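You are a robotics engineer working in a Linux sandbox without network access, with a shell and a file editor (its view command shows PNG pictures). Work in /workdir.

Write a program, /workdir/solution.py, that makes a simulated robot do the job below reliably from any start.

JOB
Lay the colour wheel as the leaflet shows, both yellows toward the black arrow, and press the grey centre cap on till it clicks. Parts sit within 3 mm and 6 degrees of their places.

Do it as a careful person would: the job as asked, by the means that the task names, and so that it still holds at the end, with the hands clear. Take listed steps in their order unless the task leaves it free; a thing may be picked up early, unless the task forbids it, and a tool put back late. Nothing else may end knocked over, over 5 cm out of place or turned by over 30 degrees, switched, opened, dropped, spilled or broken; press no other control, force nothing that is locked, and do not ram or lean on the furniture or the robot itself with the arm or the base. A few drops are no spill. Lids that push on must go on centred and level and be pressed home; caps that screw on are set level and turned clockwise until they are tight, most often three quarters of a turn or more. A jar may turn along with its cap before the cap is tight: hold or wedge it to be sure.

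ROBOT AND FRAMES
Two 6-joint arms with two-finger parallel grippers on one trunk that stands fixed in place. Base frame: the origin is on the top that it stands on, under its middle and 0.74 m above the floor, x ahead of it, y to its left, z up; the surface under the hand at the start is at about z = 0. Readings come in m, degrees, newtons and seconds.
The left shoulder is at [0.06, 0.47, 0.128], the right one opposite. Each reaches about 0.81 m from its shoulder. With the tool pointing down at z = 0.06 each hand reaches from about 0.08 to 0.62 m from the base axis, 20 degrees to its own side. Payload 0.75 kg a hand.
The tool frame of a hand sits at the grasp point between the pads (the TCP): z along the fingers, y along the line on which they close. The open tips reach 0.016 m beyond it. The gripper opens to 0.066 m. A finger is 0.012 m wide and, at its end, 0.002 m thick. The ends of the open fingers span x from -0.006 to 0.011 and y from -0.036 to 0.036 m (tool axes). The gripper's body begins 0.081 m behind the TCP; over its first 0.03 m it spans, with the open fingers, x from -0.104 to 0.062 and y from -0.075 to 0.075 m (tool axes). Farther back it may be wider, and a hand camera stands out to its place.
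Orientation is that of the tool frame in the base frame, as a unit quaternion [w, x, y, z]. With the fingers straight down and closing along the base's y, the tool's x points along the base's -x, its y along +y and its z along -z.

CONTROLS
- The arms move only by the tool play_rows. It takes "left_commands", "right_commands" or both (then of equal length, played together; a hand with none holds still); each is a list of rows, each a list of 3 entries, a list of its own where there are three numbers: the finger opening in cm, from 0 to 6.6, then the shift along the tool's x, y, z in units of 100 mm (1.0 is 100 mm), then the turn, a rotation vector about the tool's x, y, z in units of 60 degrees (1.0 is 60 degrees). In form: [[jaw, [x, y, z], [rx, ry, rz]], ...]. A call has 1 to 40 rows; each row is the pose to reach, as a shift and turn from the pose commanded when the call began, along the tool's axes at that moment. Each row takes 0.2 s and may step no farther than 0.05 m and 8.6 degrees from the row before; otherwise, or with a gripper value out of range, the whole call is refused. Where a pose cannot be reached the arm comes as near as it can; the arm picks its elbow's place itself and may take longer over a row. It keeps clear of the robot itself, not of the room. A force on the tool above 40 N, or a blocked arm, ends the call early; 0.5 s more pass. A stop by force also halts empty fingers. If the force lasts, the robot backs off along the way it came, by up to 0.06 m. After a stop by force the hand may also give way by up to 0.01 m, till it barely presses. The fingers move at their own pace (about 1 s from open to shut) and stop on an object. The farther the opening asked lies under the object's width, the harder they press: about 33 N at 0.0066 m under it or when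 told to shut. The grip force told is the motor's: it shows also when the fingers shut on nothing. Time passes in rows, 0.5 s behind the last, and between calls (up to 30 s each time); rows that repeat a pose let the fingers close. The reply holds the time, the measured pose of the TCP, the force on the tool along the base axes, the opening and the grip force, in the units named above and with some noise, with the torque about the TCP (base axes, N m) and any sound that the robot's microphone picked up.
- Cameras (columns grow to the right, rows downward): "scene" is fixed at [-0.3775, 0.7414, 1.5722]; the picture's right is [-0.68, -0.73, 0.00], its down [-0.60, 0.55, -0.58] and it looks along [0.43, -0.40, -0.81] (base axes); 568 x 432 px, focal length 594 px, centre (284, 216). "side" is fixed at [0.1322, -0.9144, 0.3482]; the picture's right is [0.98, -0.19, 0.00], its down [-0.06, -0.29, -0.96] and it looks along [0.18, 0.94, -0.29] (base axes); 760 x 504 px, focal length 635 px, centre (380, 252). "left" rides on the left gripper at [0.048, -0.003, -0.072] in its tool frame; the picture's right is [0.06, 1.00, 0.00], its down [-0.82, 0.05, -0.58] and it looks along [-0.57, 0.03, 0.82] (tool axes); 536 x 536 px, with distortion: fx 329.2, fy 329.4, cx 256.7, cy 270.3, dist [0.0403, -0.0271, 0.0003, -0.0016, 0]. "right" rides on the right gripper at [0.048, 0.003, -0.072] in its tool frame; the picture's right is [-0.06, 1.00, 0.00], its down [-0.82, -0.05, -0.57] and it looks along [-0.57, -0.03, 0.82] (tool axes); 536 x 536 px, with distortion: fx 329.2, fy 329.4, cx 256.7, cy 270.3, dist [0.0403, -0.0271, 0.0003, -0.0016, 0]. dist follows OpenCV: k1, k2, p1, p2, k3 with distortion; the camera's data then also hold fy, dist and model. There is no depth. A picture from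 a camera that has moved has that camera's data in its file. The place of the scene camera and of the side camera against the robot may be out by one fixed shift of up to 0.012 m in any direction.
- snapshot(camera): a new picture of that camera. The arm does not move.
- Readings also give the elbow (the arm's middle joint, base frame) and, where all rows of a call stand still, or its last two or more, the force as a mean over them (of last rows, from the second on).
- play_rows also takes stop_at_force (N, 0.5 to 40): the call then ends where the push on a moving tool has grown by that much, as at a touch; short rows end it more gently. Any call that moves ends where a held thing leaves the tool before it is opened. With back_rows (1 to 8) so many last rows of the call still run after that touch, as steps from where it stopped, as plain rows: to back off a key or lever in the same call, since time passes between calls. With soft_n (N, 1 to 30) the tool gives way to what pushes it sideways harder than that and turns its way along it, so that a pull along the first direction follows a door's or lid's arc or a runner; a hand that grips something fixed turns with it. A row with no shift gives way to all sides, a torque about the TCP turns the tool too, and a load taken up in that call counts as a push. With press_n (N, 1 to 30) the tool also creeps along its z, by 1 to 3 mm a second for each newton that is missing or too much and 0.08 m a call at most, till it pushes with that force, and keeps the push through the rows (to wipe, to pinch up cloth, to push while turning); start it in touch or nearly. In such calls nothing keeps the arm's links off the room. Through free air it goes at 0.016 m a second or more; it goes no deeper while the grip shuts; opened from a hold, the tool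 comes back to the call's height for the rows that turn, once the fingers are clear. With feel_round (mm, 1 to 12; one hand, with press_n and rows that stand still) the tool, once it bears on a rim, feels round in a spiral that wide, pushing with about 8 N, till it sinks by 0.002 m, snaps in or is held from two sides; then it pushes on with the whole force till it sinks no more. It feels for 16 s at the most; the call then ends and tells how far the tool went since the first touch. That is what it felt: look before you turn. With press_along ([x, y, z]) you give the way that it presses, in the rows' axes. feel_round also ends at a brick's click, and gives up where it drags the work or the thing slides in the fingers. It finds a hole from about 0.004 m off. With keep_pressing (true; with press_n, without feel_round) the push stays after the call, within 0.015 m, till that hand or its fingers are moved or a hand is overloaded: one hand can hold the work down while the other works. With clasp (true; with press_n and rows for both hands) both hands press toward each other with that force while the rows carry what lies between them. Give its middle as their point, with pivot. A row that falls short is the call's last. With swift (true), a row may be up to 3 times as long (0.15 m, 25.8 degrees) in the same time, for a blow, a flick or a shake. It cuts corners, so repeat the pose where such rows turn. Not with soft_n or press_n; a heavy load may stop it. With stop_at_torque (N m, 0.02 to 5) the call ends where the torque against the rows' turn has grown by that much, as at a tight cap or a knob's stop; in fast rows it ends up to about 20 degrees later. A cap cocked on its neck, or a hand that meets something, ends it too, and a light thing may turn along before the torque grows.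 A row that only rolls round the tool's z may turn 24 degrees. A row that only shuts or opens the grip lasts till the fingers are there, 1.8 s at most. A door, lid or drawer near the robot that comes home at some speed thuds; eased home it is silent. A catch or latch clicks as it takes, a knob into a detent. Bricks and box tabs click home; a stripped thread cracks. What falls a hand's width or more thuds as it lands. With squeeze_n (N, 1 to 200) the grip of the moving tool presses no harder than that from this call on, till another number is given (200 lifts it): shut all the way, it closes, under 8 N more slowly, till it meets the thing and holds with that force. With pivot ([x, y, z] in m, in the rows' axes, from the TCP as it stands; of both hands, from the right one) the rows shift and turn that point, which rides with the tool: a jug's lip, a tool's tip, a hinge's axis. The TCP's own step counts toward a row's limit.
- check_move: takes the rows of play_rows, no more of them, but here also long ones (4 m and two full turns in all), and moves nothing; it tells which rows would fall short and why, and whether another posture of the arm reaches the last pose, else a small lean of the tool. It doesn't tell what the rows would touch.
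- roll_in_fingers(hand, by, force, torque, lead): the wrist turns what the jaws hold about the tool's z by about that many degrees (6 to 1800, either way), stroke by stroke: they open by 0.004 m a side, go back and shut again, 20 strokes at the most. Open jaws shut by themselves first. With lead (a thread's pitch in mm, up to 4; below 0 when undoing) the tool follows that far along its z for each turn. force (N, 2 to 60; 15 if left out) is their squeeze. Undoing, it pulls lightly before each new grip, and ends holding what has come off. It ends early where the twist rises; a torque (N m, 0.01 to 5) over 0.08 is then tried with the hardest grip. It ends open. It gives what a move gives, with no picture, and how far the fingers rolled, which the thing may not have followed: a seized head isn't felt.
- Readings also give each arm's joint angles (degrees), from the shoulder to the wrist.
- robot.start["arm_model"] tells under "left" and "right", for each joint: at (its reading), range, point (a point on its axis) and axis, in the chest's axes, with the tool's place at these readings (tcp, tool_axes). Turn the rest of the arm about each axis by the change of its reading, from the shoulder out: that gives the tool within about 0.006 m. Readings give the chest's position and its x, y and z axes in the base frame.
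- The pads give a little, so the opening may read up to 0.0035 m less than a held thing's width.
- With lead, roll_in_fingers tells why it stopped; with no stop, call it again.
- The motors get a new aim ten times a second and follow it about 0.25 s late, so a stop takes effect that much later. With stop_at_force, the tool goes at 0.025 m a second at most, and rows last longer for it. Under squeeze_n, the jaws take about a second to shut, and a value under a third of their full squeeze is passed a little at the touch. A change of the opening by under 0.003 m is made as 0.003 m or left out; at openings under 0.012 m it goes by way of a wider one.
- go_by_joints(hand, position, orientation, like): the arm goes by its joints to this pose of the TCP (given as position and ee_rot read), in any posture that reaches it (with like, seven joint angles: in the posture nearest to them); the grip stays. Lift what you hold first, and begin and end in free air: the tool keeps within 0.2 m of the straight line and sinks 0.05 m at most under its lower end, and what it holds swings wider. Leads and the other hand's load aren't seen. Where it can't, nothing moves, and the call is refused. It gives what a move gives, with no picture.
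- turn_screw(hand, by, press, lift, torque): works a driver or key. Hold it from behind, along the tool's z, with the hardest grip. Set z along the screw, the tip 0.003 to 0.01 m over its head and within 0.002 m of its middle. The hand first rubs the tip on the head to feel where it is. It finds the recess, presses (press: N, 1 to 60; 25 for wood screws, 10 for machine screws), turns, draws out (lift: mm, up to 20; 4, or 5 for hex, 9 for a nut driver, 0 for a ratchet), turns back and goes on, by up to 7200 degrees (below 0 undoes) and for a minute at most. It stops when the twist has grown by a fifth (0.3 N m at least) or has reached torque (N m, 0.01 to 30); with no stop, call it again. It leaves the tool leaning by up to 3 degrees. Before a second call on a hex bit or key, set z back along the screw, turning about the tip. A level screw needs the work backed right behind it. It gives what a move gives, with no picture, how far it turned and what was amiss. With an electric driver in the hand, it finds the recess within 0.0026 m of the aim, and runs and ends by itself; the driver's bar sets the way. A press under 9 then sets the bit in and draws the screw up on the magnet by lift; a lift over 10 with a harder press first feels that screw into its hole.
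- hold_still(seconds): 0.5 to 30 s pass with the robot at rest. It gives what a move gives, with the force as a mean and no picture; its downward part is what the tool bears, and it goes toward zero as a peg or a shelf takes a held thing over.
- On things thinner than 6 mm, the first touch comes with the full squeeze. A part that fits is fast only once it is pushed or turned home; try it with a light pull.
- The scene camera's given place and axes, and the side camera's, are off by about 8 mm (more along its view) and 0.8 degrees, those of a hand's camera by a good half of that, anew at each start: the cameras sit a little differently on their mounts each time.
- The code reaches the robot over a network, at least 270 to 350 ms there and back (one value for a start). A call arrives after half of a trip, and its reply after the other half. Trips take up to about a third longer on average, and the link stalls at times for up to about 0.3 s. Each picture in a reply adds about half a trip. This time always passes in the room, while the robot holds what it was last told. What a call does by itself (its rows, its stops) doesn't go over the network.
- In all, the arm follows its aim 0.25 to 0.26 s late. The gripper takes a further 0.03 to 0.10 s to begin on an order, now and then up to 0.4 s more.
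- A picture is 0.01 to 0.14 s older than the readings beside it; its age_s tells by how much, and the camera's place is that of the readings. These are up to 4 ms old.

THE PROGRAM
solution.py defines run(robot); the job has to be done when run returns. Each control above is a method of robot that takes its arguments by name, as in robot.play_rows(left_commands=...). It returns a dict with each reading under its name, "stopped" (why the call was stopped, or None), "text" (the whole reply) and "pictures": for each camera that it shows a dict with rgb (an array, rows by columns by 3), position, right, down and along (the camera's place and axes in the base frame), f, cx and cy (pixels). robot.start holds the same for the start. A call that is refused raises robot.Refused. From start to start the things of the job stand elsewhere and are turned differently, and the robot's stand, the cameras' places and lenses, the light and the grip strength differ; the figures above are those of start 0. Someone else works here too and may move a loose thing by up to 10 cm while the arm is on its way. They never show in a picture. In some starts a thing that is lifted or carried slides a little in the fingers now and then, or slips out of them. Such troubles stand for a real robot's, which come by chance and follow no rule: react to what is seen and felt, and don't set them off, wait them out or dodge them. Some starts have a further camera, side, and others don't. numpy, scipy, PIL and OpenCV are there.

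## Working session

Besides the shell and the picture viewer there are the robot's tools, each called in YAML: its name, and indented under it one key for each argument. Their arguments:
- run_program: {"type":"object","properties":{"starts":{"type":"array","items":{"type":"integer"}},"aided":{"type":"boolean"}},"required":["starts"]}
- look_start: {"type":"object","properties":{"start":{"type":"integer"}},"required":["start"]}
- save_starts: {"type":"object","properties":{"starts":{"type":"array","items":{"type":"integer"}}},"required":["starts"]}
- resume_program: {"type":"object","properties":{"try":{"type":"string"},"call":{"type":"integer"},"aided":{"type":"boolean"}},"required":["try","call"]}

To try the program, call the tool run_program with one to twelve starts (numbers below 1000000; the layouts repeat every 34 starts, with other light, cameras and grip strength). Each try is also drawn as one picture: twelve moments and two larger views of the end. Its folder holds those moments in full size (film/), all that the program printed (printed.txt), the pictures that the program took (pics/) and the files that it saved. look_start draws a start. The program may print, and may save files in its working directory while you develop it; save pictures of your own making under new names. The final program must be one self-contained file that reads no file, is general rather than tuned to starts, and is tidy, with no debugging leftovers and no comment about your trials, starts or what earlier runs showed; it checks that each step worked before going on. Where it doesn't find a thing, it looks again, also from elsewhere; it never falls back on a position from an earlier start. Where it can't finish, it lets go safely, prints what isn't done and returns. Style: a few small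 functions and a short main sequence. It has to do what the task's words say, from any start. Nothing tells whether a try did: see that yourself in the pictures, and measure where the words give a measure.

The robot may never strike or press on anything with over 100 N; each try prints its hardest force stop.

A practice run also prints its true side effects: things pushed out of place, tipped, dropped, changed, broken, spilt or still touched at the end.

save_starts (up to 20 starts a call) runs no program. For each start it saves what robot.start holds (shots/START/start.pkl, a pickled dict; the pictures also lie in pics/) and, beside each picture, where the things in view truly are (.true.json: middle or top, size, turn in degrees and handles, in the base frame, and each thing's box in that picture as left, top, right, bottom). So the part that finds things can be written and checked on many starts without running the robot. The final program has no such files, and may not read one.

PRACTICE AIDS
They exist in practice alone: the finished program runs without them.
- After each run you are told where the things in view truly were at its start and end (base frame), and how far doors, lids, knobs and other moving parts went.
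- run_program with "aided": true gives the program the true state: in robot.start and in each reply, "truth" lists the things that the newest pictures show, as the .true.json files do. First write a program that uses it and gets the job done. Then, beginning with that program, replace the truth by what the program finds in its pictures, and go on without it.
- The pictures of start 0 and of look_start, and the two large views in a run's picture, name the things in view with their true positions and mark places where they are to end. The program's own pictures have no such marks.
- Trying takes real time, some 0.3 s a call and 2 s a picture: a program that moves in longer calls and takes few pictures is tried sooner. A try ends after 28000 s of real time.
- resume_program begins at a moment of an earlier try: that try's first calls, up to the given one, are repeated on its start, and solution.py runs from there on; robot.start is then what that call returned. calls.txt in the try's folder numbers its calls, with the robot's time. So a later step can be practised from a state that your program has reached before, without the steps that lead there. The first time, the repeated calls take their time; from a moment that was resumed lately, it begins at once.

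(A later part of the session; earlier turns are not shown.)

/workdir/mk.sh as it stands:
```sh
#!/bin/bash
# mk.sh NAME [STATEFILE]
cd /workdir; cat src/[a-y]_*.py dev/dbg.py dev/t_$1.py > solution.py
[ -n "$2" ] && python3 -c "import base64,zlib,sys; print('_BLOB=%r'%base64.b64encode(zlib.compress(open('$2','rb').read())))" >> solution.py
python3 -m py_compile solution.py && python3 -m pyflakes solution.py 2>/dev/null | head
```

```bash
cd /workdir; cat src/h_planning.py src/i_handling.py src/j_seating.py src/k_main.py; cat dev/sum.py
```

```text
# ---------------------------------------------------------------- planning

GRASP_YAWS, GRASP_LEANS = range(0, 360, 15), (0, 8, -8, 16, -16, 24, -24, -30, -36)
PAD = shift(0.003, 0, 0.010)
CARRY = 0.06
# Boxes that hold the fingers, their roots and the gripper's body (tool frame).
HAND_LOW = np.array([[-15, -45, -30], [-30, -75, -81], [-104, -75, -200]]) / 1000
HAND_HIGH = np.array([[15, 45, 16], [30, 75, -30], [75, 75, -75]]) / 1000
BODY_CORNERS = np.array(list(product([-0.104, 0.062], [-0.075, 0.075], [-0.081])))

Move = namedtuple("Move", "arm grasp goal final")


def clearance(tool, obstacles):
    points = apply(inv(tool), obstacles)[:, None]
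    return np.linalg.norm(np.maximum(HAND_LOW - points, points - HAND_HIGH).clip(0), axis=2).min()


def grasp_of(shape, yaw, lean):
    """The tool's pose in the frame of the thing that it holds; leaning fingers take it higher up."""
    return down(0, 0, shape.grip + 0.00015 * max(0, abs(lean) - 20), yaw, lean) @ inv(PAD)


def raised(T):
    """A thing's pose at the height where it passes over all others."""
    return shift(z=CARRY - T[2, 3]) @ T


def strain(arm, tool, hover, obstacles):
    """How awkward it is to work at a pose and to hover over it: near the joints' ends or an obstacle."""
    q = np.array([arm.joints(tool), arm.joints(hover)])
    spare = np.minimum(q - LOWEST, HIGHEST - q).min(0)
    if not spare.min() > 2:
        return np.inf
    room = clearance(tool, obstacles)
    return (max(0, 25 - spare[2]) / 7) ** 2 + max(0, 10 - spare.min()) + max(0, 0.025 - room) ** 2 * 4e4


def grasp_costs(table, shape, T):
    """The cost of each grasp (arm, yaw, lean) of a shape at pose T."""
    costs = np.full((2, len(GRASP_YAWS), len(GRASP_LEANS)), np.inf)
    near = table.obstacles[np.linalg.norm(table.obstacles[:, :2] - T[:2, 3], axis=1).argsort()[:300]]
    for a, i, j in np.ndindex(costs.shape):
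        arm, lean = table.arms[a], GRASP_LEANS[j]
        if distance(arm.shoulder, T) < 0.75 and (abs(lean) < 25 or T[2, 3] < TABLE_SLACK):
            grasp = grasp_of(shape, GRASP_YAWS[i], lean)
            costs[a, i, j] = (strain(arm, T @ grasp, raised(T) @ grasp, near)
                              + (lean / (16 if lean > 0 else 10)) ** 2 + distance(arm.shoulder, T))
    return costs


def every_way_round(T, costs):
    return [(T @ turn(Z, yaw), np.roll(costs, -i, 1)) for i, yaw in enumerate(GRASP_YAWS)]


def room_at(table, part, T):
    """How far the part at pose T would lie from everything else on the table."""
    outline = apply(T, part.shape.top[::3, :3])
    others = [apply(p.pose, p.shape.top[::3, :3]) for p in table.loose() if p is not part and p.pose is not None]
    others = np.vstack([*others, table.obstacles[table.obstacles[:, 2] < 0.01]])
    off_board = (abs(apply(inv(table.board.pose), outline)[:, :2]) - BOARD_HALF).max(1).min()
    return min(off_board, np.linalg.norm(outline[:, None, :2] - others[:, :2], axis=2).min())


def resting_places(table, part):
    """Free places on the table to lay the part for a new grasp, with the costs of their grasps."""
    spots = [shift(x, y) for x in np.arange(0.08, 0.42, 0.02) for y in np.arange(-0.36, 0.37, 0.02)]
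    spots = [T for T in spots if min(distance(T, arm.shoulder) for arm in table.arms) > 0.22]
    chosen, places = [], []
    for T in sorted(spots, key=lambda T: max(distance(T, arm.shoulder) for arm in table.arms)):
        if len(chosen) < 14 and all(distance(T, other) > 0.035 for other in chosen) and not table.over_board(T):
            free = [room_at(table, part, T @ turn(Z, yaw)) > 0.012 for yaw in GRASP_YAWS]
            if any(free):
                chosen.append(T)
                places += compress(every_way_round(T, grasp_costs(table, part.shape, T)), free)
    return places


def plan(table, part):
    """The best next move of a part: into its seat, or to where it can be grasped better."""
    seat = table.board.pose @ part.seat
    here = grasp_costs(table, part.shape, part.pose)
    here += np.random.default_rng(part.setbacks).uniform(0, min(3, part.setbacks), here.shape)
    seats = every_way_round(seat, grasp_costs(table, part.shape, seat))[:None if part.shape is CAP else 1]
    at_seat = 2 * np.min([costs for _, costs in seats], 0)
    options = [(here + 2 * costs, T, True) for T, costs in seats]
    if (here + at_seat).min() > at_seat.min() + 7:
        options += [(here + costs + (costs + at_seat).min() + 5, T, False) for T, costs in resting_places(table, part)]
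    costs, goal, final = min(options, key=lambda option: option[0].min())
    a, i, j = np.unravel_index(costs.argmin(), costs.shape)
    if np.isfinite(costs.min()):
        return Move(table.arms[a], grasp_of(part.shape, GRASP_YAWS[i], GRASP_LEANS[j]), goal, final)
    return None


# ---------------------------------------------------------------- picking and carrying

TIPS = np.array([[x, y, 0.016] for x in (-0.006, 0.011) for y in (-0.036, 0.036)])
# How a part may have moved between the pads.
TIPPED = [turn(Y, 9), turn(Y, -9)]
SLID = [shift(0.003), shift(-0.003), shift(z=0.004), shift(z=-0.004), turn(Z, 8), turn(Z, -8)]
SLIPS = [shift(), *TIPPED, *SLID, *(slid @ tipped for slid, tipped in product(SLID, TIPPED))]


class Setback(Exception):
    """A step did not work out."""


def travel(table, arm, T, load=TIPS):
    """Go to a pose by the shortest way on which the hand and its load (tool frame) keep clear."""
    def room(q):
        tool = arm.tool(q)
        points = apply(tool, load)
        beside = np.linalg.norm(points[:, None] - table.obstacles, axis=2).min()
        return min(clearance(tool, table.obstacles) - 0.02, beside - 0.025, points[:, 2].min() - CARRY, 0)

    table.use(arm)
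    start, goal = arm.q, arm.joints(T)
    least = min(room(start), room(goal)) - 0.003
    for first, second in sorted(product((0, 0.2, 0.5, 1), repeat=2), key=sum):
        route = [start, drawn_in(start, first), drawn_in(goal, second), goal]
        if all(room(q) > least for a, b in zip(route, route[1:]) for q in short_steps(a, b)):
            break
    arm.play(route[1:] + [goal])


def see_near(view, part, T):
    """The part's pose, if the view shows it near the pose T."""
    lying = tilt_of(T) < 3 and T[2, 3] < TABLE_SLACK
    around, leeway = (level(T, 0), (0.004, 0.004, 0.5, 4)) if lying else (T, (0.004, 0.006, 5, 4))
    found = sightings_in(view, [part.shape], around, 0.02, [0] if part.shape is CAP else range(-12, 13, 3), leeway, 0.4)
    found = [s for s in found if s.doubts[part.colour] < min(6, min(s.doubts.values()) + 2.5)]
    return max(found, key=lambda s: s.weight).pose if found else None


class Grip:
    """A part in a hand, and how it sits there (its pose in the tool's frame)."""

    def __init__(self, table, arm, part):
        self.table, self.arm, self.part, self.shape = table, arm, part, part.shape
        self.origin, self.held, arm.heard = part.pose, inv(arm.tool()) @ part.pose, ""
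        self.held[1, 3] = 0

    def pose(self):
        return self.arm.tool() @ self.held

    def firm(self):
        return self.arm.jaw == 0 and abs(self.arm.gap - self.shape.width + 0.001) < 0.004

    def look(self):
        """See how the part sits in the fingers."""
        view, shape, share = self.arm.look(), self.shape, 0
        pinch = flat(0, 0, yaw_of(inv(self.held) @ turn(Z, 90)) - 90, shape.grip)
        before = best = self.pose() @ pinch
        for slip in SLIPS:
            found = best_fit(view, view.contrast, before @ slip,
                             lambda T: moved(inv(pinch), shape.edges(view, T @ inv(pinch))), shape.slack)
            best, share = found if found[1] > share + 0.1 else (best, share)
            if share > 0.8:
                break
        log('   held', view.n, mm(inv(self.pose()) @ best @ inv(pinch)), '%.2f' % share)
        if share < 0.4 or not self.firm():
            raise Setback("it is not seen in the hand")
        self.held = inv(self.arm.tool()) @ best @ inv(pinch)
        return view

    def see_seat(self):
        """Where the part has to go, from the same picture that shows how it is held."""
        seat = see_board(self.table, self.look(), self.shape.solids(self.pose())) @ self.part.seat
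        log('   part in seat', mm(inv(seat) @ self.pose()))
        return seat @ turn(Z, yaw_of(self.pose()) - yaw_of(seat)) if self.shape is CAP else seat

    def slide(self, T, step=0.006):
        self.arm.slide(T @ inv(self.held), step)

    def lift(self):
        self.slide(raised(self.pose()), 0.01)

    def carry(self, T):
        travel(self.table, self.arm, raised(T) @ inv(self.held), apply(self.held, self.shape.body))

    def lay_down(self, T):
        self.carry(T)
        with suppress(Stopped):
            self.slide(shift(z=-0.002) @ T)
        self.release()
        self.part.pose = level(self.part.pose, T[2, 3])

    def release(self):
        self.part.pose, self.table.grip = self.pose(), None
        let_go(self.arm, self.shape)


def see_board(table, view, solids):
    """The board's pose as this view shows it."""
    board = table.board
    T, share = board.follow(view, solids)
    log('   board', mm(inv(board.pose) @ T), '%.2f' % share)
    if share < 0.4:
        raise Setback("the board is not where it was")
    board.pose = level(T, BOARD_TOP)
    return T


def let_go(arm, shape):
    arm.set_jaw(shape.width + 0.012)
    arm.slide(shift(z=max(0.005, CARRY + 0.02 - arm.tool()[2, 3])) @ arm.tool(), 0.01)
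    arm.set_jaw(OPEN)


def pick(table, part, move):
    """Look at the part from close by, go down, shut the fingers and lift it."""
    arm, shape = move.arm, part.shape
    travel(table, arm, raised(part.pose) @ move.grasp)
    view = arm.look()
    seen = see_near(view, part, part.pose)
    if seen is None:
        raise Setback("it is not where it was")
    log('  seen', view.n, mm(inv(part.pose) @ seen), 'abs', mm(seen)[:3])
    part.pose = seen @ turn(Z, yaw_of(part.pose) - yaw_of(seen)) if shape is CAP else seen
    tool = part.pose @ move.grasp
    arm.jaw = shape.width + 0.018
    arm.settle(shift(z=0.032) @ tool)
    for _ in range(3):
        arm.slide(tool)
        if distance(arm.tool(), tool) < 0.0025 and abs(arm.tool()[2, 3] - tool[2, 3]) < 0.0015:
            break
    arm.set_jaw(0)
    log('  gap', arm.gap, arm.reply[arm.hand + '_grasp_force'], mm(inv(part.pose) @ arm.tool() @ inv(move.grasp)))
    grip = table.grip = Grip(table, arm, part)
    if not grip.firm():
        raise Setback("the fingers missed it")
    grip.lift()
    grip.look()
    return grip


def empty_hands(table):
    """After a setback: lay back what is still held, open the fingers and draw them clear."""
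    grip = table.grip
    if grip and grip.firm():
        grip.lift()
        grip.lay_down(grip.origin)
    elif grip:
        grip.release()
    else:
        for arm in table.working:
            let_go(arm, CAP)


# ---------------------------------------------------------------- seating the parts

TILT = 9
PIN_OUT = PIN_TOP - CAP_SEAT


def dipped(seat, corner, back, depth, tilt):
    """A part's pose with one corner low: back from its place, at a depth under the pocket's rim."""
    return seat @ corner @ shift(-back, 0, POCKET_DEPTH - depth) @ turn(Y, tilt) @ inv(corner)


def stands_out(shape, T, seat):
    """How high the highest corner of a part at pose T lies over the pocket's floor."""
    return apply(inv(seat) @ T, at_height(shape.outline, 0))[:, 2].max()


def lies_in(shape, T, seat):
    return distance(T, seat) < 0.003 and stands_out(shape, T, seat) < 0.0045


def ways_in(grip, seat):
    """The corners that may lead, each with its tilt; those that the arm draws toward itself come first."""
    def spare(way):
        tools = [dipped(seat, way[0], 0, depth, way[1]) @ inv(grip.held) for depth in (0, -0.02)]
        q = np.array([grip.arm.joints(tool) for tool in tools])
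        return min(np.minimum(q - LOWEST, HIGHEST - q).min() - 3, 1000 * clearance(tools[0], grip.table.obstacles) - 5,
                   1000 * (apply(tools[0], BODY_CORNERS)[:, 2].min() - seat[2, 3] - Shape.height) - 3)

    toward = unit(grip.arm.shoulder[:3, 3] - seat[:3, 3])
    corners = sorted(grip.shape.corners, key=lambda corner: -(seat @ corner)[:3, 0] @ toward)
    ways = [next((way for way in product([corner], (TILT, 7, 5)) if spare(way) > 0), None) for corner in corners]
    return [way for way in ways if way][:2] or [(corners[0], 4)]


def approach(grip, T, within):
    for _ in range(6):
        grip.slide(T)
        if distance(grip.pose(), T) < within:
            return


def sink(grip, T, low_enough):
    """Lower the part toward pose T by small steps of the shoulder, till it is low enough or rests."""
    arm = grip.arm
    q = arm.joints(T @ inv(grip.held))
    q[1] += 0.5 * friction(q)[1]
    for _ in range(8):
        above = grip.pose()[2, 3] - T[2, 3]
        if above < low_enough:
            return
        arm.play([q, q])
        q[1] += np.degrees(0.7 * np.clip(above, 0.001, 0.003) / distance(arm.shoulder, T))


def insert(grip, seat, corner, tilt):
    """Dip one corner into the pocket, draw it into the pocket's corner and lay the part flat."""
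    arm, off_pin = grip.arm, 0.001 * (grip.shape is KITE)
    arm.settle(dipped(seat @ shift(y=5 * off_pin), corner, 0.003, -0.02, tilt) @ inv(grip.held), 0.0015)
    seat = grip.see_seat()
    def rel(): return mm(inv(seat @ corner) @ grip.pose() @ corner)
    low, inside = (dipped(seat @ shift(y=off_pin), corner, 0.003, depth, tilt) for depth in (-0.004, 0.0025))
    approach(grip, low, 0.0013)
    log('    low', rel())
    sink(grip, inside, 0.0008)
    log('    dip', rel(), 0)
    push = 2.5 * (seat @ corner)[:3, 0]
    sinking = 0.6 + 1.1 * max(0, unit(push) @ unit(seat[:3, 3] - arm.shoulder[:3, 3]))
    arm.wriggle([arm.pushing(dipped(seat, corner, 0.003 * (1 - t), 0.003, tilt), grip.held, t * push)
                 for t in np.linspace(0.25, 2, 8).clip(0, 1)], sinking)
    log('    push', rel())
    arm.wriggle([arm.pushing(dipped(seat, corner, 0, 0.003 + 0.003 * min(1, t), tilt * max(0, 1 - t)), grip.held,
                             push * min(1, 3 - 2 * t) - 2.5 * t * Z) for t in np.linspace(0.1, 1.5, 15)], sinking)
    log('    level', rel(), arm.reply[arm.hand + '_ft_force'])


def see_seated(table, view, part):
    """Whether the view shows the part flat in its seat; notes where it is seen."""
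    shape, guess = part.shape, table.board.pose @ part.seat
    T, share = max((locate(view, shape, T) for T in (guess, part.pose)), key=lambda found: found[1])
    seat = see_board(table, view, shape.solids(T)) @ part.seat
    part.pose = T
    log('RESULT', view.n, part.name, mm(inv(seat) @ T), '%.2f' % share, '%.1f' % (1000 * stands_out(shape, T, seat)))
    return share > 0.5 and lies_in(shape, T, seat)


def put_in(grip, seat):
    """Seat a part in its pocket, let go and check."""
    grip.carry(seat)
    seat = grip.see_seat()
    for k in range(4):
        ways = ways_in(grip, seat)
        corner, tilt = ways[k % len(ways)]
        log('  try', k, 'corner heading', round(wrap(yaw_of(seat @ corner) - grip.arm.q[0])), tilt)
        insert(grip, seat, corner, tilt)
        seat = grip.see_seat()
        log('OUT', grip.part.name, k, stands_out(grip.shape, grip.pose(), seat) < 0.0045, mm(inv(seat) @ grip.pose()))
        if stands_out(grip.shape, grip.pose(), seat) < 0.0045:
            grip.release()
            grip.part.seated = see_seated(grip.table, grip.arm.look(), grip.part)
            return
        grip.slide(shift(z=0.025) @ grip.pose())
    raise Setback("it does not go into its pocket")


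def press_home(grip, seat):
    """Lower the cap, and press ever harder once the pin is in its hole. Tells whether it went home."""
    arm = grip.arm
    for force in (0, 1, 2, 2, 3, 4, 6, 8, 11, 14):
        height = grip.pose()[2, 3] - seat[2, 3]
        if force > 2 and height > PIN_OUT - 0.002:
            return False
        heights = np.linspace(height, max(-0.001, min(height, PIN_OUT) - 0.003), 8)
        with suppress(Stopped):
            arm.wriggle([arm.pushing(seat @ shift(z=z), grip.held, -force * Z) for z in heights], 0.6)
        log('    press', force, mm(inv(seat) @ grip.pose()), arm.heard)
        if "snap" in arm.heard or "click" in arm.heard:
            return True
    seat = grip.see_seat()
    return grip.pose()[2, 3] - seat[2, 3] < 0.0015


def cap_on(grip, seat):
    """Centre the cap over the pin, press it on, let go and check."""
    grip.carry(seat)
    seat = grip.see_seat()
    for _ in range(5):
        grip.arm.settle(seat @ shift(z=PIN_OUT + 0.015) @ inv(grip.held), 0.001)
        seat = grip.see_seat()
        approach(grip, seat @ shift(z=PIN_OUT + 0.004), 0.0007)
        if press_home(grip, seat):
            grip.part.seated = True
            grip.arm.play([grip.arm.q] * 2)
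            grip.release()
            grip.part.seated = see_seated(grip.table, grip.arm.look(), grip.part)
            return
        grip.slide(shift(z=0.015) @ grip.pose())
    raise Setback("it does not go onto the pin")
# ---------------------------------------------------------------- the job

class GiveUp(Exception):
    """The job cannot be finished."""


def survey(table):
    """Find the board, calibrate both arms on it and find the leaflet and the parts."""
    board, sightings, views = table.board, [], []
    for arm in table.arms:
        table.use(arm)
        arm.swing(arm.around(-50, 0.35, 0.28, 10))
        found = (board.pose is not None or find_board(arm, board)) and calibrate(arm, board, bool(sightings))
        if not found:
            raise GiveUp("the board was not found")
        sightings += found
        views += table.look_around(arm)
    turn_to_arrow(board, sightings)
    table.find_leaflet(views)
    table.identify([s for view in views for s in table.on_table(view)])
    log('board',mm(board.pose),'leaflet',mm(table.leaflet),'missing',[p.name for p in table.parts if p.pose is None])


def check_board(table):
    """Find the board anew, and see from several sides that the seated parts still lie in their seats."""
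    board, verdicts = table.board, {part: [] for part in table.board.parts if part.seated}
    arm = min(table.arms, key=lambda arm: distance(arm.shoulder, board.pose))
    table.use(arm)
    arm.rise()
    for q in board_viewpoints(arm, board, 5):
        arm.play([q] * 3)
        view = arm.look()
        T, share = board.search(view, board.pose, 0.12, range(-21, 22, 3))
        log('check', view.n, mm(inv(board.pose) @ T), '%.2f' % share)
        if share > 0.55:
            board.pose = level(T, BOARD_TOP)
            for part, seen in verdicts.items():
                seat, shape = T @ part.seat, part.shape
                if view.shows(apply(seat, shape.top[:, :3])).mean() > 0.85:
                    found, share = locate(view, shape, seat)
                    seen.append(share > 0.5 and lies_in(shape, found, seat))
                    log('     ', part.name, mm(inv(seat) @ found), '%.2f' % share, '%.1f' % (1000 * stands_out(shape, found, seat)), seen[-1])
    for part, seen in verdicts.items():
        part.seated = 3 * sum(seen) >= len(seen)
        part.pose = board.pose @ part.seat
    log('UNSEAT', [p.name for p in verdicts if not p.seated])
    log('CHECK', {p.name: (int(sum(s)), len(s)) for p, s in verdicts.items() if not s or not all(s)})


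def search(table, part):
    """Look for a part: near its last place, on the board, then everywhere and from other sides."""
    last, part.pose = part.pose, None
    arms = table.arms if last is None else sorted(table.arms, key=lambda arm: distance(arm.shoulder, last))
    for arm, aside, near in [(arms[0], 0, last)] + [(arm, aside, None) for aside in (20, -25) for arm in arms]:
        views = table.look_around(arm, aside, near)
        table.identify([s for view in views for s in table.on_table(view) + table.on_board(view, part.shape)])
        log('search', part.name, arm.hand, aside, views[0].n, views[-1].n, part.pose is not None and mm(part.pose))
        if part.pose is not None:
            return
    raise GiveUp(f"the {part.name} was not found")


def move_once(table, part):
    """Take the part to its seat, or to a place where it can be grasped better."""
    move = plan(table, part)
    if move is None:
        raise GiveUp(f"the {part.name} is out of reach")
    log(part.name, move.arm.hand, move.final, mm(move.grasp)[3:], move.arm.joints(move.goal @ move.grasp).round())
    grip = pick(table, part, move)
    if not move.final:
        grip.lay_down(move.goal)
    elif part.shape is CAP:
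        cap_on(grip, move.goal)
    else:
        put_in(grip, move.goal)


def lay(table, part):
    """Move the part till it is seated; after a setback, take stock first."""
    troubled = False
    for _ in range(12):
        try:
            if troubled:
                empty_hands(table)
                check_board(table)
            if not part.seated and (troubled or part.pose is None):
                search(table, part)
            if not part.seated:
                move_once(table, part)
            if part.seated:
                return
            troubled = False
        except (Setback, Stopped) as trouble:
            print(f"The {part.name} needs another try: {trouble}")
            log('FAIL', part.name, repr(trouble), _NV[0], [a.heard for a in table.arms])
            troubled, part.setbacks = True, part.setbacks + 1
    raise GiveUp(f"the {part.name} could not be seated")


def complete(table, parts):
    """Lay these parts in their order, till a look from all sides shows them all seated."""
    for _ in range(4):
        for part in parts:
            if not part.seated:
                lay(table, part)
        check_board(table)
        if all(part.seated for part in parts):
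            return
    raise GiveUp("parts keep coming out of their seats")


def run(robot):
    table = Table(robot)
    try:
        survey(table)
        for parts in accumulate(table.steps):
            complete(table, parts)
    except (GiveUp, Stopped, robot.Refused) as reason:
        print(f"Stopped: {reason}. Not done:", ", ".join(part.name for part in table.loose()))
        with suppress(Stopped, robot.Refused):
            empty_hands(table)
    with suppress(Stopped, robot.Refused):
        table.use(None)
import sys,glob,re
for d in sorted(glob.glob('/workdir/runs/%s*'%sys.argv[1])):
    try: L=open(d+'/log.txt').read().split('\n')
    except: continue
    outs=[l.split() for l in L if l.startswith('OUT')]
    print(d[14:], 'ins %d/%d'%(sum(o[4]=='True' for o in outs),len(outs)), 'relays',sum(bool(re.match(r'\w+ \w+ (left|right) False',l)) for l in L), [l for l in L if l.startswith('END')])
    seen={}
    for l in L:
        if l.startswith(('FAIL','WRONG','STOP','UNSEAT')) and not l.endswith(('[]','{}')) or ('missing' in l and not l.endswith('[]')):
            k=re.sub(r'\d+','',l)[:60]; seen[k]=seen.get(k,0)+1
            if seen[k]<=2: print('   ',re.sub(r'.*missing','missing',l)[:170])
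```

```bash
cd /workdir; ./mk.sh full; wc -l solution.py; ls runs | tail -12; du -sh runs; df -h . | tail -1
```

```text
1500 solution.py
035_start54
035_start55
035_start56
035_start57
036_start58
036_start59
036_start60
036_start61
036_start62
036_start63
036_start64
036_start66
9.2G	runs
/dev/vda        252G   11G   71G  14% /
```

run_program:
  starts: [93,90,92,65,67,69,70]

```text
start 93: the program ran to its end; ended at 1921 s after 844 calls; force stops 0; side effects: none; picture: runs/037_start93/film.png
truly, at the start (base frame, m): colour wheel board middle [0.396, 0.006, 0.019], turned -88.0 degrees; yellow kite middle [0.336, 0.226, 0.014], turned -77.0 degrees; red kite middle [0.409, 0.378, 0.014], turned 84.0 degrees; blue kite middle [0.22, 0.297, 0.014], turned 60.0 degrees; orange triangle middle [0.361, -0.39, 0.014], turned 14.0 degrees; violet triangle middle [0.156, -0.004, 0.014], turned -95.0 degrees; green triangle middle [0.603, -0.289, 0.014], turned -144.0 degrees; yellow segment middle [0.222, -0.227, 0.014], turned -15.0 degrees; amber segment middle [0.324, 0.451, 0.014], turned 139.0 degrees; orange segment middle [0.47, -0.394, 0.014], turned -136.0 degrees; scarlet segment middle [0.513, 0.273, 0.014], turned -156.0 degrees; red segment middle [0.515, 0.201, 0.014], turned -16.0 degrees; magenta segment middle [0.43, -0.188, 0.014], turned 171.0 degrees; violet segment middle [0.179, 0.151, 0.014], turned 91.0 degrees; indigo segment middle [0.17, -0.373, 0.014], turned 159.0 degrees; blue segment middle [0.126, 0.326, 0.014], turned -112.0 degrees
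truly, at the end (base frame, m): colour wheel board middle [0.395, 0.007, 0.019], turned -88.0 degrees; yellow kite middle [0.432, 0.009, 0.03], turned -88.0 degrees; red kite middle [0.377, -0.027, 0.03], turned 153.0 degrees; blue kite middle [0.375, 0.038, 0.03], turned 32.0 degrees; orange triangle middle [0.427, -0.042, 0.03], turned -148.0 degrees; violet triangle middle [0.337, 0.004, 0.03], turned 92.0 degrees; green triangle middle [0.42, 0.058, 0.03], turned -28.0 degrees; yellow segment middle [0.492, 0.011, 0.03], turned -89.0 degrees; amber segment middle [0.481, -0.038, 0.03], turned -118.0 degrees; orange segment middle [0.447, -0.075, 0.03], turned -148.0 degrees; scarlet segment middle [0.399, -0.089, 0.03], turned -178.0 degrees; red segment middle [0.351, -0.078, 0.03], turned 152.0 degrees; magenta segment middle [0.314, -0.045, 0.03], turned 122.0 degrees; violet segment middle [0.299, 0.002, 0.03], turned 92.0 degrees; indigo segment middle [0.309, 0.052, 0.03], turned 63.0 degrees; blue segment middle [0.343, 0.088, 0.03], turned 33.0 degrees

start 90: the program ran to its end; ended at 1587 s after 719 calls; force stops 0; side effects: none; picture: runs/037_start90/film.png
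truly, at the start (base frame, m): colour wheel board middle [0.34, 0.05, 0.019], turned -90.0 degrees; yellow kite middle [0.581, 0.319, 0.014], turned -151.0 degrees; red kite middle [0.387, 0.416, 0.014], turned 31.0 degrees; blue kite middle [0.47, 0.248, 0.014], turned 164.0 degrees; orange triangle middle [0.512, -0.256, 0.014], turned 46.0 degrees; violet triangle middle [0.369, -0.162, 0.014], turned -94.0 degrees; green triangle middle [0.38, -0.284, 0.014], turned 145.0 degrees; yellow segment middle [0.232, -0.177, 0.014], turned -102.0 degrees; amber segment middle [0.045, 0.208, 0.014], turned 114.0 degrees; orange segment middle [0.255, -0.303, 0.014], turned -99.0 degrees; scarlet segment middle [0.265, 0.433, 0.014], turned -24.0 degrees; red segment middle [0.235, 0.282, 0.014], turned -152.0 degrees; magenta segment middle [0.108, 0.023, 0.014], turned 54.0 degrees; violet segment middle [0.253, 0.569, 0.014], turned -64.0 degrees; indigo segment middle [0.328, -0.415, 0.014], turned -44.0 degrees; blue segment middle [0.113, 0.096, 0.014], turned 7.0 degrees
truly, at the end (base frame, m): colour wheel board middle [0.339, 0.051, 0.019], turned -90.0 degrees; yellow kite middle [0.377, 0.05, 0.03], turned -90.0 degrees; red kite middle [0.321, 0.017, 0.03], turned 150.0 degrees; blue kite middle [0.32, 0.082, 0.03], turned 30.0 degrees; orange triangle middle [0.37, 0.002, 0.03], turned -150.0 degrees; violet triangle middle [0.282, 0.053, 0.03], turned 90.0 degrees; green triangle middle [0.369, 0.1, 0.03], turned -30.0 degrees; yellow segment middle [0.436, 0.051, 0.03], turned -91.0 degrees; amber segment middle [0.424, 0.002, 0.03], turned -119.0 degrees; orange segment middle [0.388, -0.033, 0.03], turned -150.0 degrees; scarlet segment middle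 [0.34, -0.046, 0.03], turned -180.0 degrees; red segment middle [0.291, -0.034, 0.03], turned 150.0 degrees; magenta segment middle [0.255, 0.002, 0.03], turned 120.0 degrees; violet segment middle [0.243, 0.05, 0.03], turned 90.0 degrees; indigo segment middle [0.256, 0.099, 0.03], turned 60.0 degrees; blue segment middle [0.291, 0.134, 0.03], turned 30.0 degrees

start 92: the program ran to its end; ended at 1743 s after 799 calls; force stops 0; side effects: none; picture: runs/037_start92/film.png
truly, at the start (base frame, m): colour wheel board middle [0.402, -0.05, 0.019], turned -86.0 degrees; yellow kite middle [0.335, 0.258, 0.014], turned -177.0 degrees; red kite middle [0.64, 0.309, 0.014], turned -85.0 degrees; blue kite middle [0.35, 0.165, 0.014], turned 95.0 degrees; orange triangle middle [0.489, -0.243, 0.014], turned 0.0 degrees; violet triangle middle [0.593, -0.335, 0.014], turned 172.0 degrees; green triangle middle [0.464, -0.478, 0.014], turned -105.0 degrees; yellow segment middle [0.329, -0.256, 0.014], turned -78.0 degrees; amber segment middle [0.527, 0.304, 0.014], turned -35.0 degrees; orange segment middle [0.344, -0.43, 0.014], turned 5.0 degrees; scarlet segment middle [0.215, 0.258, 0.014], turned 7.0 degrees; red segment middle [0.552, 0.189, 0.014], turned 162.0 degrees; magenta segment middle [0.248, -0.291, 0.014], turned -65.0 degrees; violet segment middle [0.429, 0.288, 0.014], turned -114.0 degrees; indigo segment middle [0.078, -0.091, 0.014], turned 127.0 degrees; blue segment middle [0.129, 0.143, 0.014], turned -59.0 degrees
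truly, at the end (base frame, m): colour wheel board middle [0.398, -0.053, 0.019], turned -86.0 degrees; yellow kite middle [0.436, -0.051, 0.03], turned -87.0 degrees; red kite middle [0.381, -0.086, 0.03], turned 154.0 degrees; blue kite middle [0.378, -0.022, 0.03], turned 34.0 degrees; orange triangle middle [0.431, -0.101, 0.03], turned -146.0 degrees; violet triangle middle [0.341, -0.054, 0.03], turned 94.0 degrees; green triangle middle [0.424, -0.001, 0.03], turned -26.0 degrees; yellow segment middle [0.495, -0.046, 0.03], turned -86.0 degrees; amber segment middle [0.485, -0.096, 0.03], turned -116.0 degrees; orange segment middle [0.451, -0.134, 0.03], turned -146.0 degrees; scarlet segment middle [0.404, -0.149, 0.03], turned -176.0 degrees; red segment middle [0.355, -0.139, 0.03], turned 155.0 degrees; magenta segment middle [0.318, -0.107, 0.03], turned 123.0 degrees; violet segment middle [0.301, -0.059, 0.03], turned 94.0 degrees; indigo segment middle [0.311, -0.01, 0.03], turned 64.0 degrees; blue segment middle [0.345, 0.027, 0.03], turned 34.0 degrees
The red kite needs another try: it is not where it was

start 65: the program ran to its end; ended at 1706 s after 763 calls; force stops 0; side effects: none; picture: runs/037_start65/film.png
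truly, at the start (base frame, m): colour wheel board middle [0.39, -0.1, 0.019], turned -90.0 degrees; yellow kite middle [0.118, 0.08, 0.014], turned 138.0 degrees; red kite middle [0.352, 0.196, 0.014], turned -51.0 degrees; blue kite middle [0.467, 0.136, 0.014], turned -76.0 degrees; orange triangle middle [0.562, -0.354, 0.014], turned -104.0 degrees; violet triangle middle [0.268, -0.591, 0.014], turned -164.0 degrees; green triangle middle [0.574, -0.466, 0.014], turned 175.0 degrees; yellow segment middle [0.171, -0.068, 0.014], turned 24.0 degrees; amber segment middle [0.299, 0.343, 0.014], turned -99.0 degrees; orange segment middle [0.172, -0.337, 0.014], turned -71.0 degrees; scarlet segment middle [0.48, 0.399, 0.014], turned -37.0 degrees; red segment middle [0.21, 0.018, 0.014], turned 129.0 degrees; magenta segment middle [0.254, -0.361, 0.014], turned -40.0 degrees; violet segment middle [0.519, 0.23, 0.014], turned 156.0 degrees; indigo segment middle [0.423, -0.491, 0.014], turned -98.0 degrees; blue segment middle [0.29, 0.084, 0.014], turned -18.0 degrees
truly, at the end (base frame, m): colour wheel board middle [0.388, -0.102, 0.019], turned -90.0 degrees; yellow kite middle [0.426, -0.102, 0.03], turned -91.0 degrees; red kite middle [0.368, -0.133, 0.03], turned 150.0 degrees; blue kite middle [0.369, -0.07, 0.03], turned 30.0 degrees; orange triangle middle [0.417, -0.152, 0.03], turned -150.0 degrees; violet triangle middle [0.331, -0.1, 0.03], turned 90.0 degrees; green triangle middle [0.417, -0.052, 0.03], turned -30.0 degrees; yellow segment middle [0.485, -0.102, 0.03], turned -90.0 degrees; amber segment middle [0.471, -0.15, 0.03], turned -120.0 degrees; orange segment middle [0.435, -0.186, 0.03], turned -150.0 degrees; scarlet segment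 middle [0.387, -0.198, 0.03], turned -180.0 degrees; red segment middle [0.339, -0.186, 0.03], turned 150.0 degrees; magenta segment middle [0.304, -0.149, 0.03], turned 119.0 degrees; violet segment middle [0.291, -0.101, 0.03], turned 90.0 degrees; indigo segment middle [0.304, -0.052, 0.03], turned 60.0 degrees; blue segment middle [0.34, -0.018, 0.03], turned 30.0 degrees

start 67: the program ran to its end; ended at 1664 s after 754 calls; force stops 0; side effects: none; picture: runs/037_start67/film.png
truly, at the start (base frame, m): colour wheel board middle [0.39, 0.05, 0.019], turned -90.0 degrees; yellow kite middle [0.509, 0.358, 0.014], turned -168.0 degrees; red kite middle [0.308, 0.314, 0.014], turned -5.0 degrees; blue kite middle [0.512, 0.256, 0.014], turned -42.0 degrees; orange triangle middle [0.545, -0.192, 0.014], turned 106.0 degrees; violet triangle middle [0.467, -0.209, 0.014], turned -98.0 degrees; green triangle middle [0.535, -0.359, 0.014], turned -16.0 degrees; yellow segment middle [0.321, -0.178, 0.014], turned -153.0 degrees; amber segment middle [0.35, 0.405, 0.014], turned -160.0 degrees; orange segment middle [0.13, -0.035, 0.014], turned 159.0 degrees; scarlet segment middle [0.213, 0.318, 0.014], turned 172.0 degrees; red segment middle [0.269, 0.416, 0.014], turned 65.0 degrees; magenta segment middle [0.072, -0.196, 0.014], turned -170.0 degrees; violet segment middle [0.432, 0.429, 0.014], turned 99.0 degrees; indigo segment middle [0.29, -0.263, 0.014], turned -77.0 degrees; blue segment middle [0.173, 0.104, 0.014], turned 142.0 degrees
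truly, at the end (base frame, m): colour wheel board middle [0.389, 0.052, 0.019], turned -90.0 degrees; yellow kite middle [0.427, 0.051, 0.03], turned -90.0 degrees; red kite middle [0.37, 0.019, 0.03], turned 150.0 degrees; blue kite middle [0.37, 0.083, 0.03], turned 30.0 degrees; orange triangle middle [0.418, 0.001, 0.03], turned -150.0 degrees; violet triangle middle [0.331, 0.053, 0.03], turned 90.0 degrees; green triangle middle [0.417, 0.102, 0.03], turned -30.0 degrees; yellow segment middle [0.486, 0.051, 0.03], turned -90.0 degrees; amber segment middle [0.472, 0.003, 0.03], turned -120.0 degrees; orange segment middle [0.437, -0.032, 0.03], turned -150.0 degrees; scarlet segment middle [0.389, -0.045, 0.03], turned -180.0 degrees; red segment middle [0.341, -0.033, 0.03], turned 150.0 degrees; magenta segment middle [0.305, 0.003, 0.03], turned 121.0 degrees; violet segment middle [0.292, 0.051, 0.03], turned 90.0 degrees; indigo segment middle [0.305, 0.1, 0.03], turned 61.0 degrees; blue segment middle [0.34, 0.135, 0.03], turned 29.0 degrees

start 69: the program ran to its end; ended at 1773 s after 808 calls; force stops 0; side effects: none; picture: runs/037_start69/film.png
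truly, at the start (base frame, m): colour wheel board middle [0.385, 0.12, 0.019], turned -90.0 degrees; yellow kite middle [0.383, 0.32, 0.014], turned -93.0 degrees; red kite middle [0.447, 0.563, 0.014], turned -6.0 degrees; blue kite middle [0.231, 0.533, 0.014], turned -21.0 degrees; orange triangle middle [0.456, -0.079, 0.014], turned -170.0 degrees; violet triangle middle [0.163, 0.062, 0.014], turned 129.0 degrees; green triangle middle [0.271, -0.14, 0.014], turned 69.0 degrees; yellow segment middle [0.413, -0.246, 0.014], turned 11.0 degrees; amber segment middle [0.178, 0.208, 0.014], turned 127.0 degrees; orange segment middle [0.627, -0.235, 0.014], turned 175.0 degrees; scarlet segment middle [0.438, 0.459, 0.014], turned -5.0 degrees; red segment middle [0.216, 0.433, 0.014], turned 151.0 degrees; magenta segment middle [0.281, -0.268, 0.014], turned 37.0 degrees; violet segment middle [0.235, 0.315, 0.014], turned 78.0 degrees; indigo segment middle [0.518, -0.188, 0.014], turned 73.0 degrees; blue segment middle [0.581, 0.419, 0.014], turned -44.0 degrees
truly, at the end (base frame, m): colour wheel board middle [0.384, 0.122, 0.019], turned -90.0 degrees; yellow kite middle [0.421, 0.122, 0.03], turned -90.0 degrees; red kite middle [0.366, 0.089, 0.03], turned 150.0 degrees; blue kite middle [0.366, 0.154, 0.03], turned 30.0 degrees; orange triangle middle [0.413, 0.071, 0.03], turned -150.0 degrees; violet triangle middle [0.327, 0.121, 0.03], turned 90.0 degrees; green triangle middle [0.414, 0.171, 0.03], turned -30.0 degrees; yellow segment middle [0.481, 0.121, 0.03], turned -90.0 degrees; amber segment middle [0.468, 0.073, 0.03], turned -120.0 degrees; orange segment middle [0.433, 0.038, 0.03], turned -150.0 degrees; scarlet segment middle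 [0.385, 0.024, 0.03], turned 180.0 degrees; red segment middle [0.336, 0.038, 0.03], turned 150.0 degrees; magenta segment middle [0.301, 0.074, 0.03], turned 120.0 degrees; violet segment middle [0.288, 0.122, 0.03], turned 89.0 degrees; indigo segment middle [0.302, 0.17, 0.03], turned 60.0 degrees; blue segment middle [0.336, 0.205, 0.03], turned 30.0 degrees
The green triangle needs another try: the fingers missed it

start 70: the program ran to its end; ended at 1751 s after 795 calls; force stops 0; side effects: none; picture: runs/037_start70/film.png
truly, at the start (base frame, m): colour wheel board middle [0.39, 0.1, 0.019], turned -90.0 degrees; yellow kite middle [0.233, 0.541, 0.014], turned -177.0 degrees; red kite middle [0.525, 0.475, 0.014], turned -124.0 degrees; blue kite middle [0.324, 0.424, 0.014], turned -122.0 degrees; orange triangle middle [0.532, -0.114, 0.014], turned 72.0 degrees; violet triangle middle [0.393, -0.148, 0.014], turned -119.0 degrees; green triangle middle [0.163, -0.173, 0.014], turned 89.0 degrees; yellow segment middle [0.279, -0.134, 0.014], turned -106.0 degrees; amber segment middle [0.22, 0.446, 0.014], turned 6.0 degrees; orange segment middle [0.105, -0.254, 0.014], turned -93.0 degrees; scarlet segment middle [0.371, 0.532, 0.014], turned -142.0 degrees; red segment middle [0.171, 0.105, 0.014], turned 1.0 degrees; magenta segment middle [0.167, 0.03, 0.014], turned -3.0 degrees; violet segment middle [0.079, 0.243, 0.014], turned 53.0 degrees; indigo segment middle [0.301, -0.307, 0.014], turned 128.0 degrees; blue segment middle [0.175, 0.241, 0.014], turned -85.0 degrees
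truly, at the end (base frame, m): colour wheel board middle [0.389, 0.101, 0.019], turned -90.0 degrees; yellow kite middle [0.428, 0.101, 0.03], turned -90.0 degrees; red kite middle [0.371, 0.069, 0.03], turned 149.0 degrees; blue kite middle [0.37, 0.133, 0.03], turned 30.0 degrees; orange triangle middle [0.418, 0.052, 0.03], turned -150.0 degrees; violet triangle middle [0.332, 0.1, 0.03], turned 90.0 degrees; green triangle middle [0.419, 0.15, 0.03], turned -30.0 degrees; yellow segment middle [0.486, 0.101, 0.03], turned -90.0 degrees; amber segment middle [0.474, 0.052, 0.03], turned -120.0 degrees; orange segment middle [0.438, 0.018, 0.03], turned -150.0 degrees; scarlet segment middle [0.39, 0.004, 0.03], turned -179.0 degrees; red segment middle [0.34, 0.017, 0.03], turned 150.0 degrees; magenta segment middle [0.306, 0.052, 0.03], turned 120.0 degrees; violet segment middle [0.293, 0.101, 0.03], turned 91.0 degrees; indigo segment middle [0.306, 0.15, 0.03], turned 61.0 degrees; blue segment middle [0.341, 0.184, 0.03], turned 30.0 degrees
```

```bash
cd /workdir; python3 dev/sum.py 037; for d in runs/037*; do echo $d $(grep -c snap $d/log.txt) $(grep RESULT $d/log.txt | tail -1); done; ls runs/037_start93 | grep -v pkl; ls runs/037_start93/film; python3 -c "
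from PIL import Image; print(Image.open('runs/037_start93/film.png').size)"
```

```text
037_start65 ins 18/20 relays 6 ['END 1706.1 764 906 147 242']
037_start67 ins 18/20 relays 5 ['END 1664.0 755 885 135 243']
037_start69 ins 18/19 relays 6 ['END 1773.3 809 929 153 241']
    FAIL green triangle Setback('the fingers missed it') 88 ['', '']
037_start70 ins 19/20 relays 6 ['END 1751.0 796 920 146 241']
    UNSEAT ['violet triangle']
037_start90 ins 18/19 relays 4 ['END 1586.5 720 850 130 241']
037_start92 ins 18/20 relays 5 ['END 1743.2 800 924 155 240']
    FAIL red kite Setback('it is not where it was') 64 ['', '']
037_start93 ins 18/20 relays 7 ['END 1920.5 845 968 139 243']
runs/037_start65 1 RESULT 191 grey cap [-0.36 0.12 0.52 0.02 0.16 0.07] 0.70 0.6
runs/037_start67 1 RESULT 189 grey cap [ 0.02 0.17 0.91 -0.15 -0.45 1. ] 0.89 1.0
runs/037_start69 1 RESULT 200 grey cap [-0.17 -0.02 0.72 0.27 0.84 -0.03] 0.80 0.9
runs/037_start70 1 RESULT 200 violet triangle [-0.7 0.11 0.22 -0.21 -0.02 0.13] 1.00 0.3
runs/037_start90 1 RESULT 185 grey cap [-0.32 -0.03 0.53 0.07 0.25 0.13] 0.82 0.6
runs/037_start92 1 RESULT 200 grey cap [ 0.05 0.13 1.25 0.83 -0.12 29.4 ] 0.80 1.4
runs/037_start93 1 RESULT 193 grey cap [ 0.35 0.11 0.53 0.07 -0.27 0.15] 0.74 0.6
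calls.txt
film
film.png
log.txt
pics
printed.txt
solution.py
00_0s.png
01_52s.png
02_106s.png
03_174s.png
04_270s.png
05_460s.png
06_642s.png
07_841s.png
08_1043s.png
09_1291s.png
10_1593s.png
11_1921s.png
(1280, 1000)
```

View /workdir/runs/037_start93/film.png

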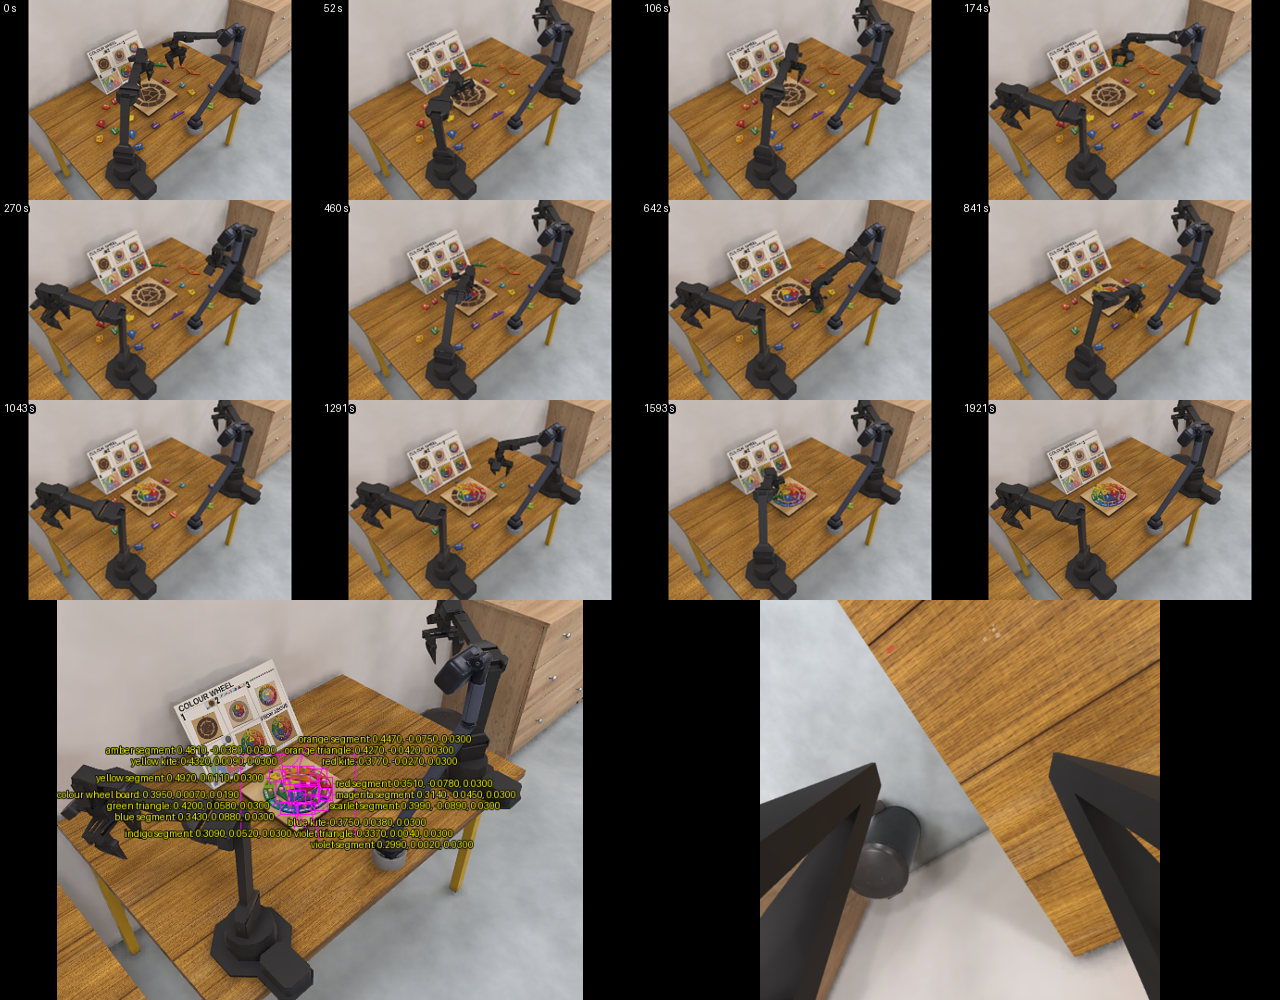

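```bash
cd /workdir; grep -n "violet triangle" runs/037_start70/log.txt | cut -c1-150; grep -n "^check\|^CHECK\|^search" runs/037_start70/log.txt | cut -c1-200; cat dev/show.py
```

```text
95:== state 256 violet triangle
96:violet triangle right False [-23.49 178.46   0.  ] [73. 41. 75.  3. 64. 12.]
100:violet triangle left True [178.46  23.49  -0.  ] [-55.  38.  76.   2.  64.  18.]
118:OUT violet triangle 0 True [ 0.24  0.35  1.4  -0.49 -0.07  0.11]
120:RESULT 86 violet triangle [-1.1  -0.1  -0.49 -0.76  0.67 -0.13] 1.00 0.4
152:      violet triangle [-0.67  0.34  0.47 -0.55  0.68  0.  ] 0.98 1.3 True
157:      violet triangle [-0.81  0.4   0.87 -0.46 -0.36  0.17] 1.00 1.3 True
164:      violet triangle [-0.53  0.28  0.66  0.05 -0.02  0.06] 0.98 0.7 True
171:      violet triangle [-2.27  2.1  -3.1  -0.83 -1.89 -0.4 ] 0.88 -1.0 False
178:      violet triangle [-0.21  1.04 -0.65  0.07 -0.31 -0.11] 0.68 -0.4 True
181:CHECK {'orange triangle': (4, 5), 'violet triangle': (4, 5)}
474:      violet triangle [-0.75  0.27  0.73 -0.41 -0.32  0.21] 0.97 1.1 True
488:      violet triangle [-0.12  2.62 -4.    0.31  0.8   0.22] 0.98 -3.3 True
503:      violet triangle [-1.34  0.55  0.11 -0.35 -0.35  0.02] 0.98 0.5 True
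516:      violet triangle [-0.52 -0.61  3.15 -0.17 -0.16 -0.01] 0.97 3.4 True
530:      violet triangle [-0.71  0.28  0.52 -0.5   0.72  0.1 ] 1.00 1.4 True
563:      violet triangle [-0.71  0.18  0.62 -0.54  0.64  0.03] 1.00 1.4 True
574:      violet triangle [ 1.92  2.41 -2.95 -1.42  1.58  0.47] 0.84 -1.0 False
584:      violet triangle [-1.84  4.5  -6.15 -2.4  -2.61 -1.02] 0.83 -3.0 False
591:      violet triangle [-0.53  3.1  -5.3  -0.11  0.05  0.1 ] 0.98 -5.2 False
605:      violet triangle [-2.61  2.38 -3.67  0.06 -1.37 -0.13] 0.92 -2.3 False
612:UNSEAT ['violet triangle']
613:CHECK {'yellow kite': (3, 4), 'violet triangle': (1, 5), 'amber segment': (0, 0), 'orange segment': (0, 0)}
614:== state 758 violet triangle
615:violet triangle left True [  0. 180.   0.] [ -54.   37.   78.    2.   63. -146.]
633:OUT violet triangle 0 True [-0.95 -0.19  0.73  0.09  0.02  0.09]
635:RESULT 200 violet triangle [-0.7   0.11  0.22 -0.21 -0.02  0.13] 1.00 0.3
638:      violet triangle [-0.52  2.34 -3.92  0.48  0.41  0.  ] 0.99 -3.6 True
653:      violet triangle [ 0.07  0.47  1.29 -0.61  0.21 -0.08] 0.95 1.7 True
669:      violet triangle [-1.1   1.34  1.68 -0.58 -4.26 -1.11] 0.61 6.0 False
684:      violet triangle [-0.64  0.26 -0.42  0.32  0.03  0.03] 0.97 -0.3 True
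701:      violet triangle [-3.05  1.8  -3.34 -1.3  -2.   -0.42] 0.87 -1.0 False
709:CHECK {'violet triangle': (3, 5)}
147:check 95 [ 0.04  0.45 -0.58  0.06  0.33  0.15] 0.85
153:check 96 [ 0.31  0.06 -0.07  0.04  0.01 -0.09] 0.94
159:check 97 [-0.17 -0.21  0.08  0.09 -0.06 -0.  ] 0.92
166:check 98 [-0.14  0.25 -0.02 -0.09 -0.04  0.02] 0.87
173:check 99 [ 0.36  0.12 -0.36 -0.1   0.01  0.  ] 0.92
181:CHECK {'orange triangle': (4, 5), 'violet triangle': (4, 5)}
470:check 180 [-0.26  0.07 -0.28  0.05  0.03 -0.02] 0.80
486:check 181 [ 0.2   0.03 -0.84 -0.    0.53 -0.01] 0.62
498:check 182 [-0.15 -0.21 -0.23 -0.07 -0.01 -0.01] 0.83
513:check 183 [ 0.16  0.26 -0.71 -0.38 -0.06  0.09] 0.67
525:check 184 [ 0.18  0.23 -0.6  -0.    0.32 -0.03] 0.75
538:CHECK {'yellow kite': (1, 2)}
558:check 190 [ 0.31  0.27 -0.37  0.06  0.32  0.16] 0.76
569:check 191 [-0.08 -0.08 -0.64 -0.22  0.08 -0.04] 0.71
579:check 192 [ 0.09 -0.26 -0.6  -0.34  0.13 -0.15] 0.72
588:check 193 [ 0.22 -0.05 -0.59 -0.4  -0.03  0.15] 0.69
600:check 194 [-0.24  0.27 -0.55 -0.31 -0.12 -0.1 ] 0.74
613:CHECK {'yellow kite': (3, 4), 'violet triangle': (1, 5), 'amber segment': (0, 0), 'orange segment': (0, 0)}
636:check 201 [-0.04  0.17 -0.81  0.02  0.52  0.04] 0.62
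648:check 202 [-0.53 -0.06  0.08 -0.07  0.03  0.07] 0.82
664:check 203 [ 0.25 -0.21  0.07 -0.07 -0.06 -0.09] 0.85
679:check 204 [ 0.36  0.32 -0.17  0.02  0.06  0.08] 0.74
696:check 205 [-0.33  0.1  -0.28 -0.3  -0.11 -0.07] 0.73
709:CHECK {'violet triangle': (3, 5)}
exec(open('/workdir/dev/lib.py').read())
run=glob.glob('/workdir/runs/'+sys.argv[1])[0]; ims=[]
for n in sys.argv[2:]:
    v=load(run,int(n)); im=np.ascontiguousarray(v.lens['rgb'][...,::-1]); cv2.putText(im,n,(5,20),0,.7,(255,255,255),2); ims.append(im)
sheet(ims,min(3,len(ims)))
```

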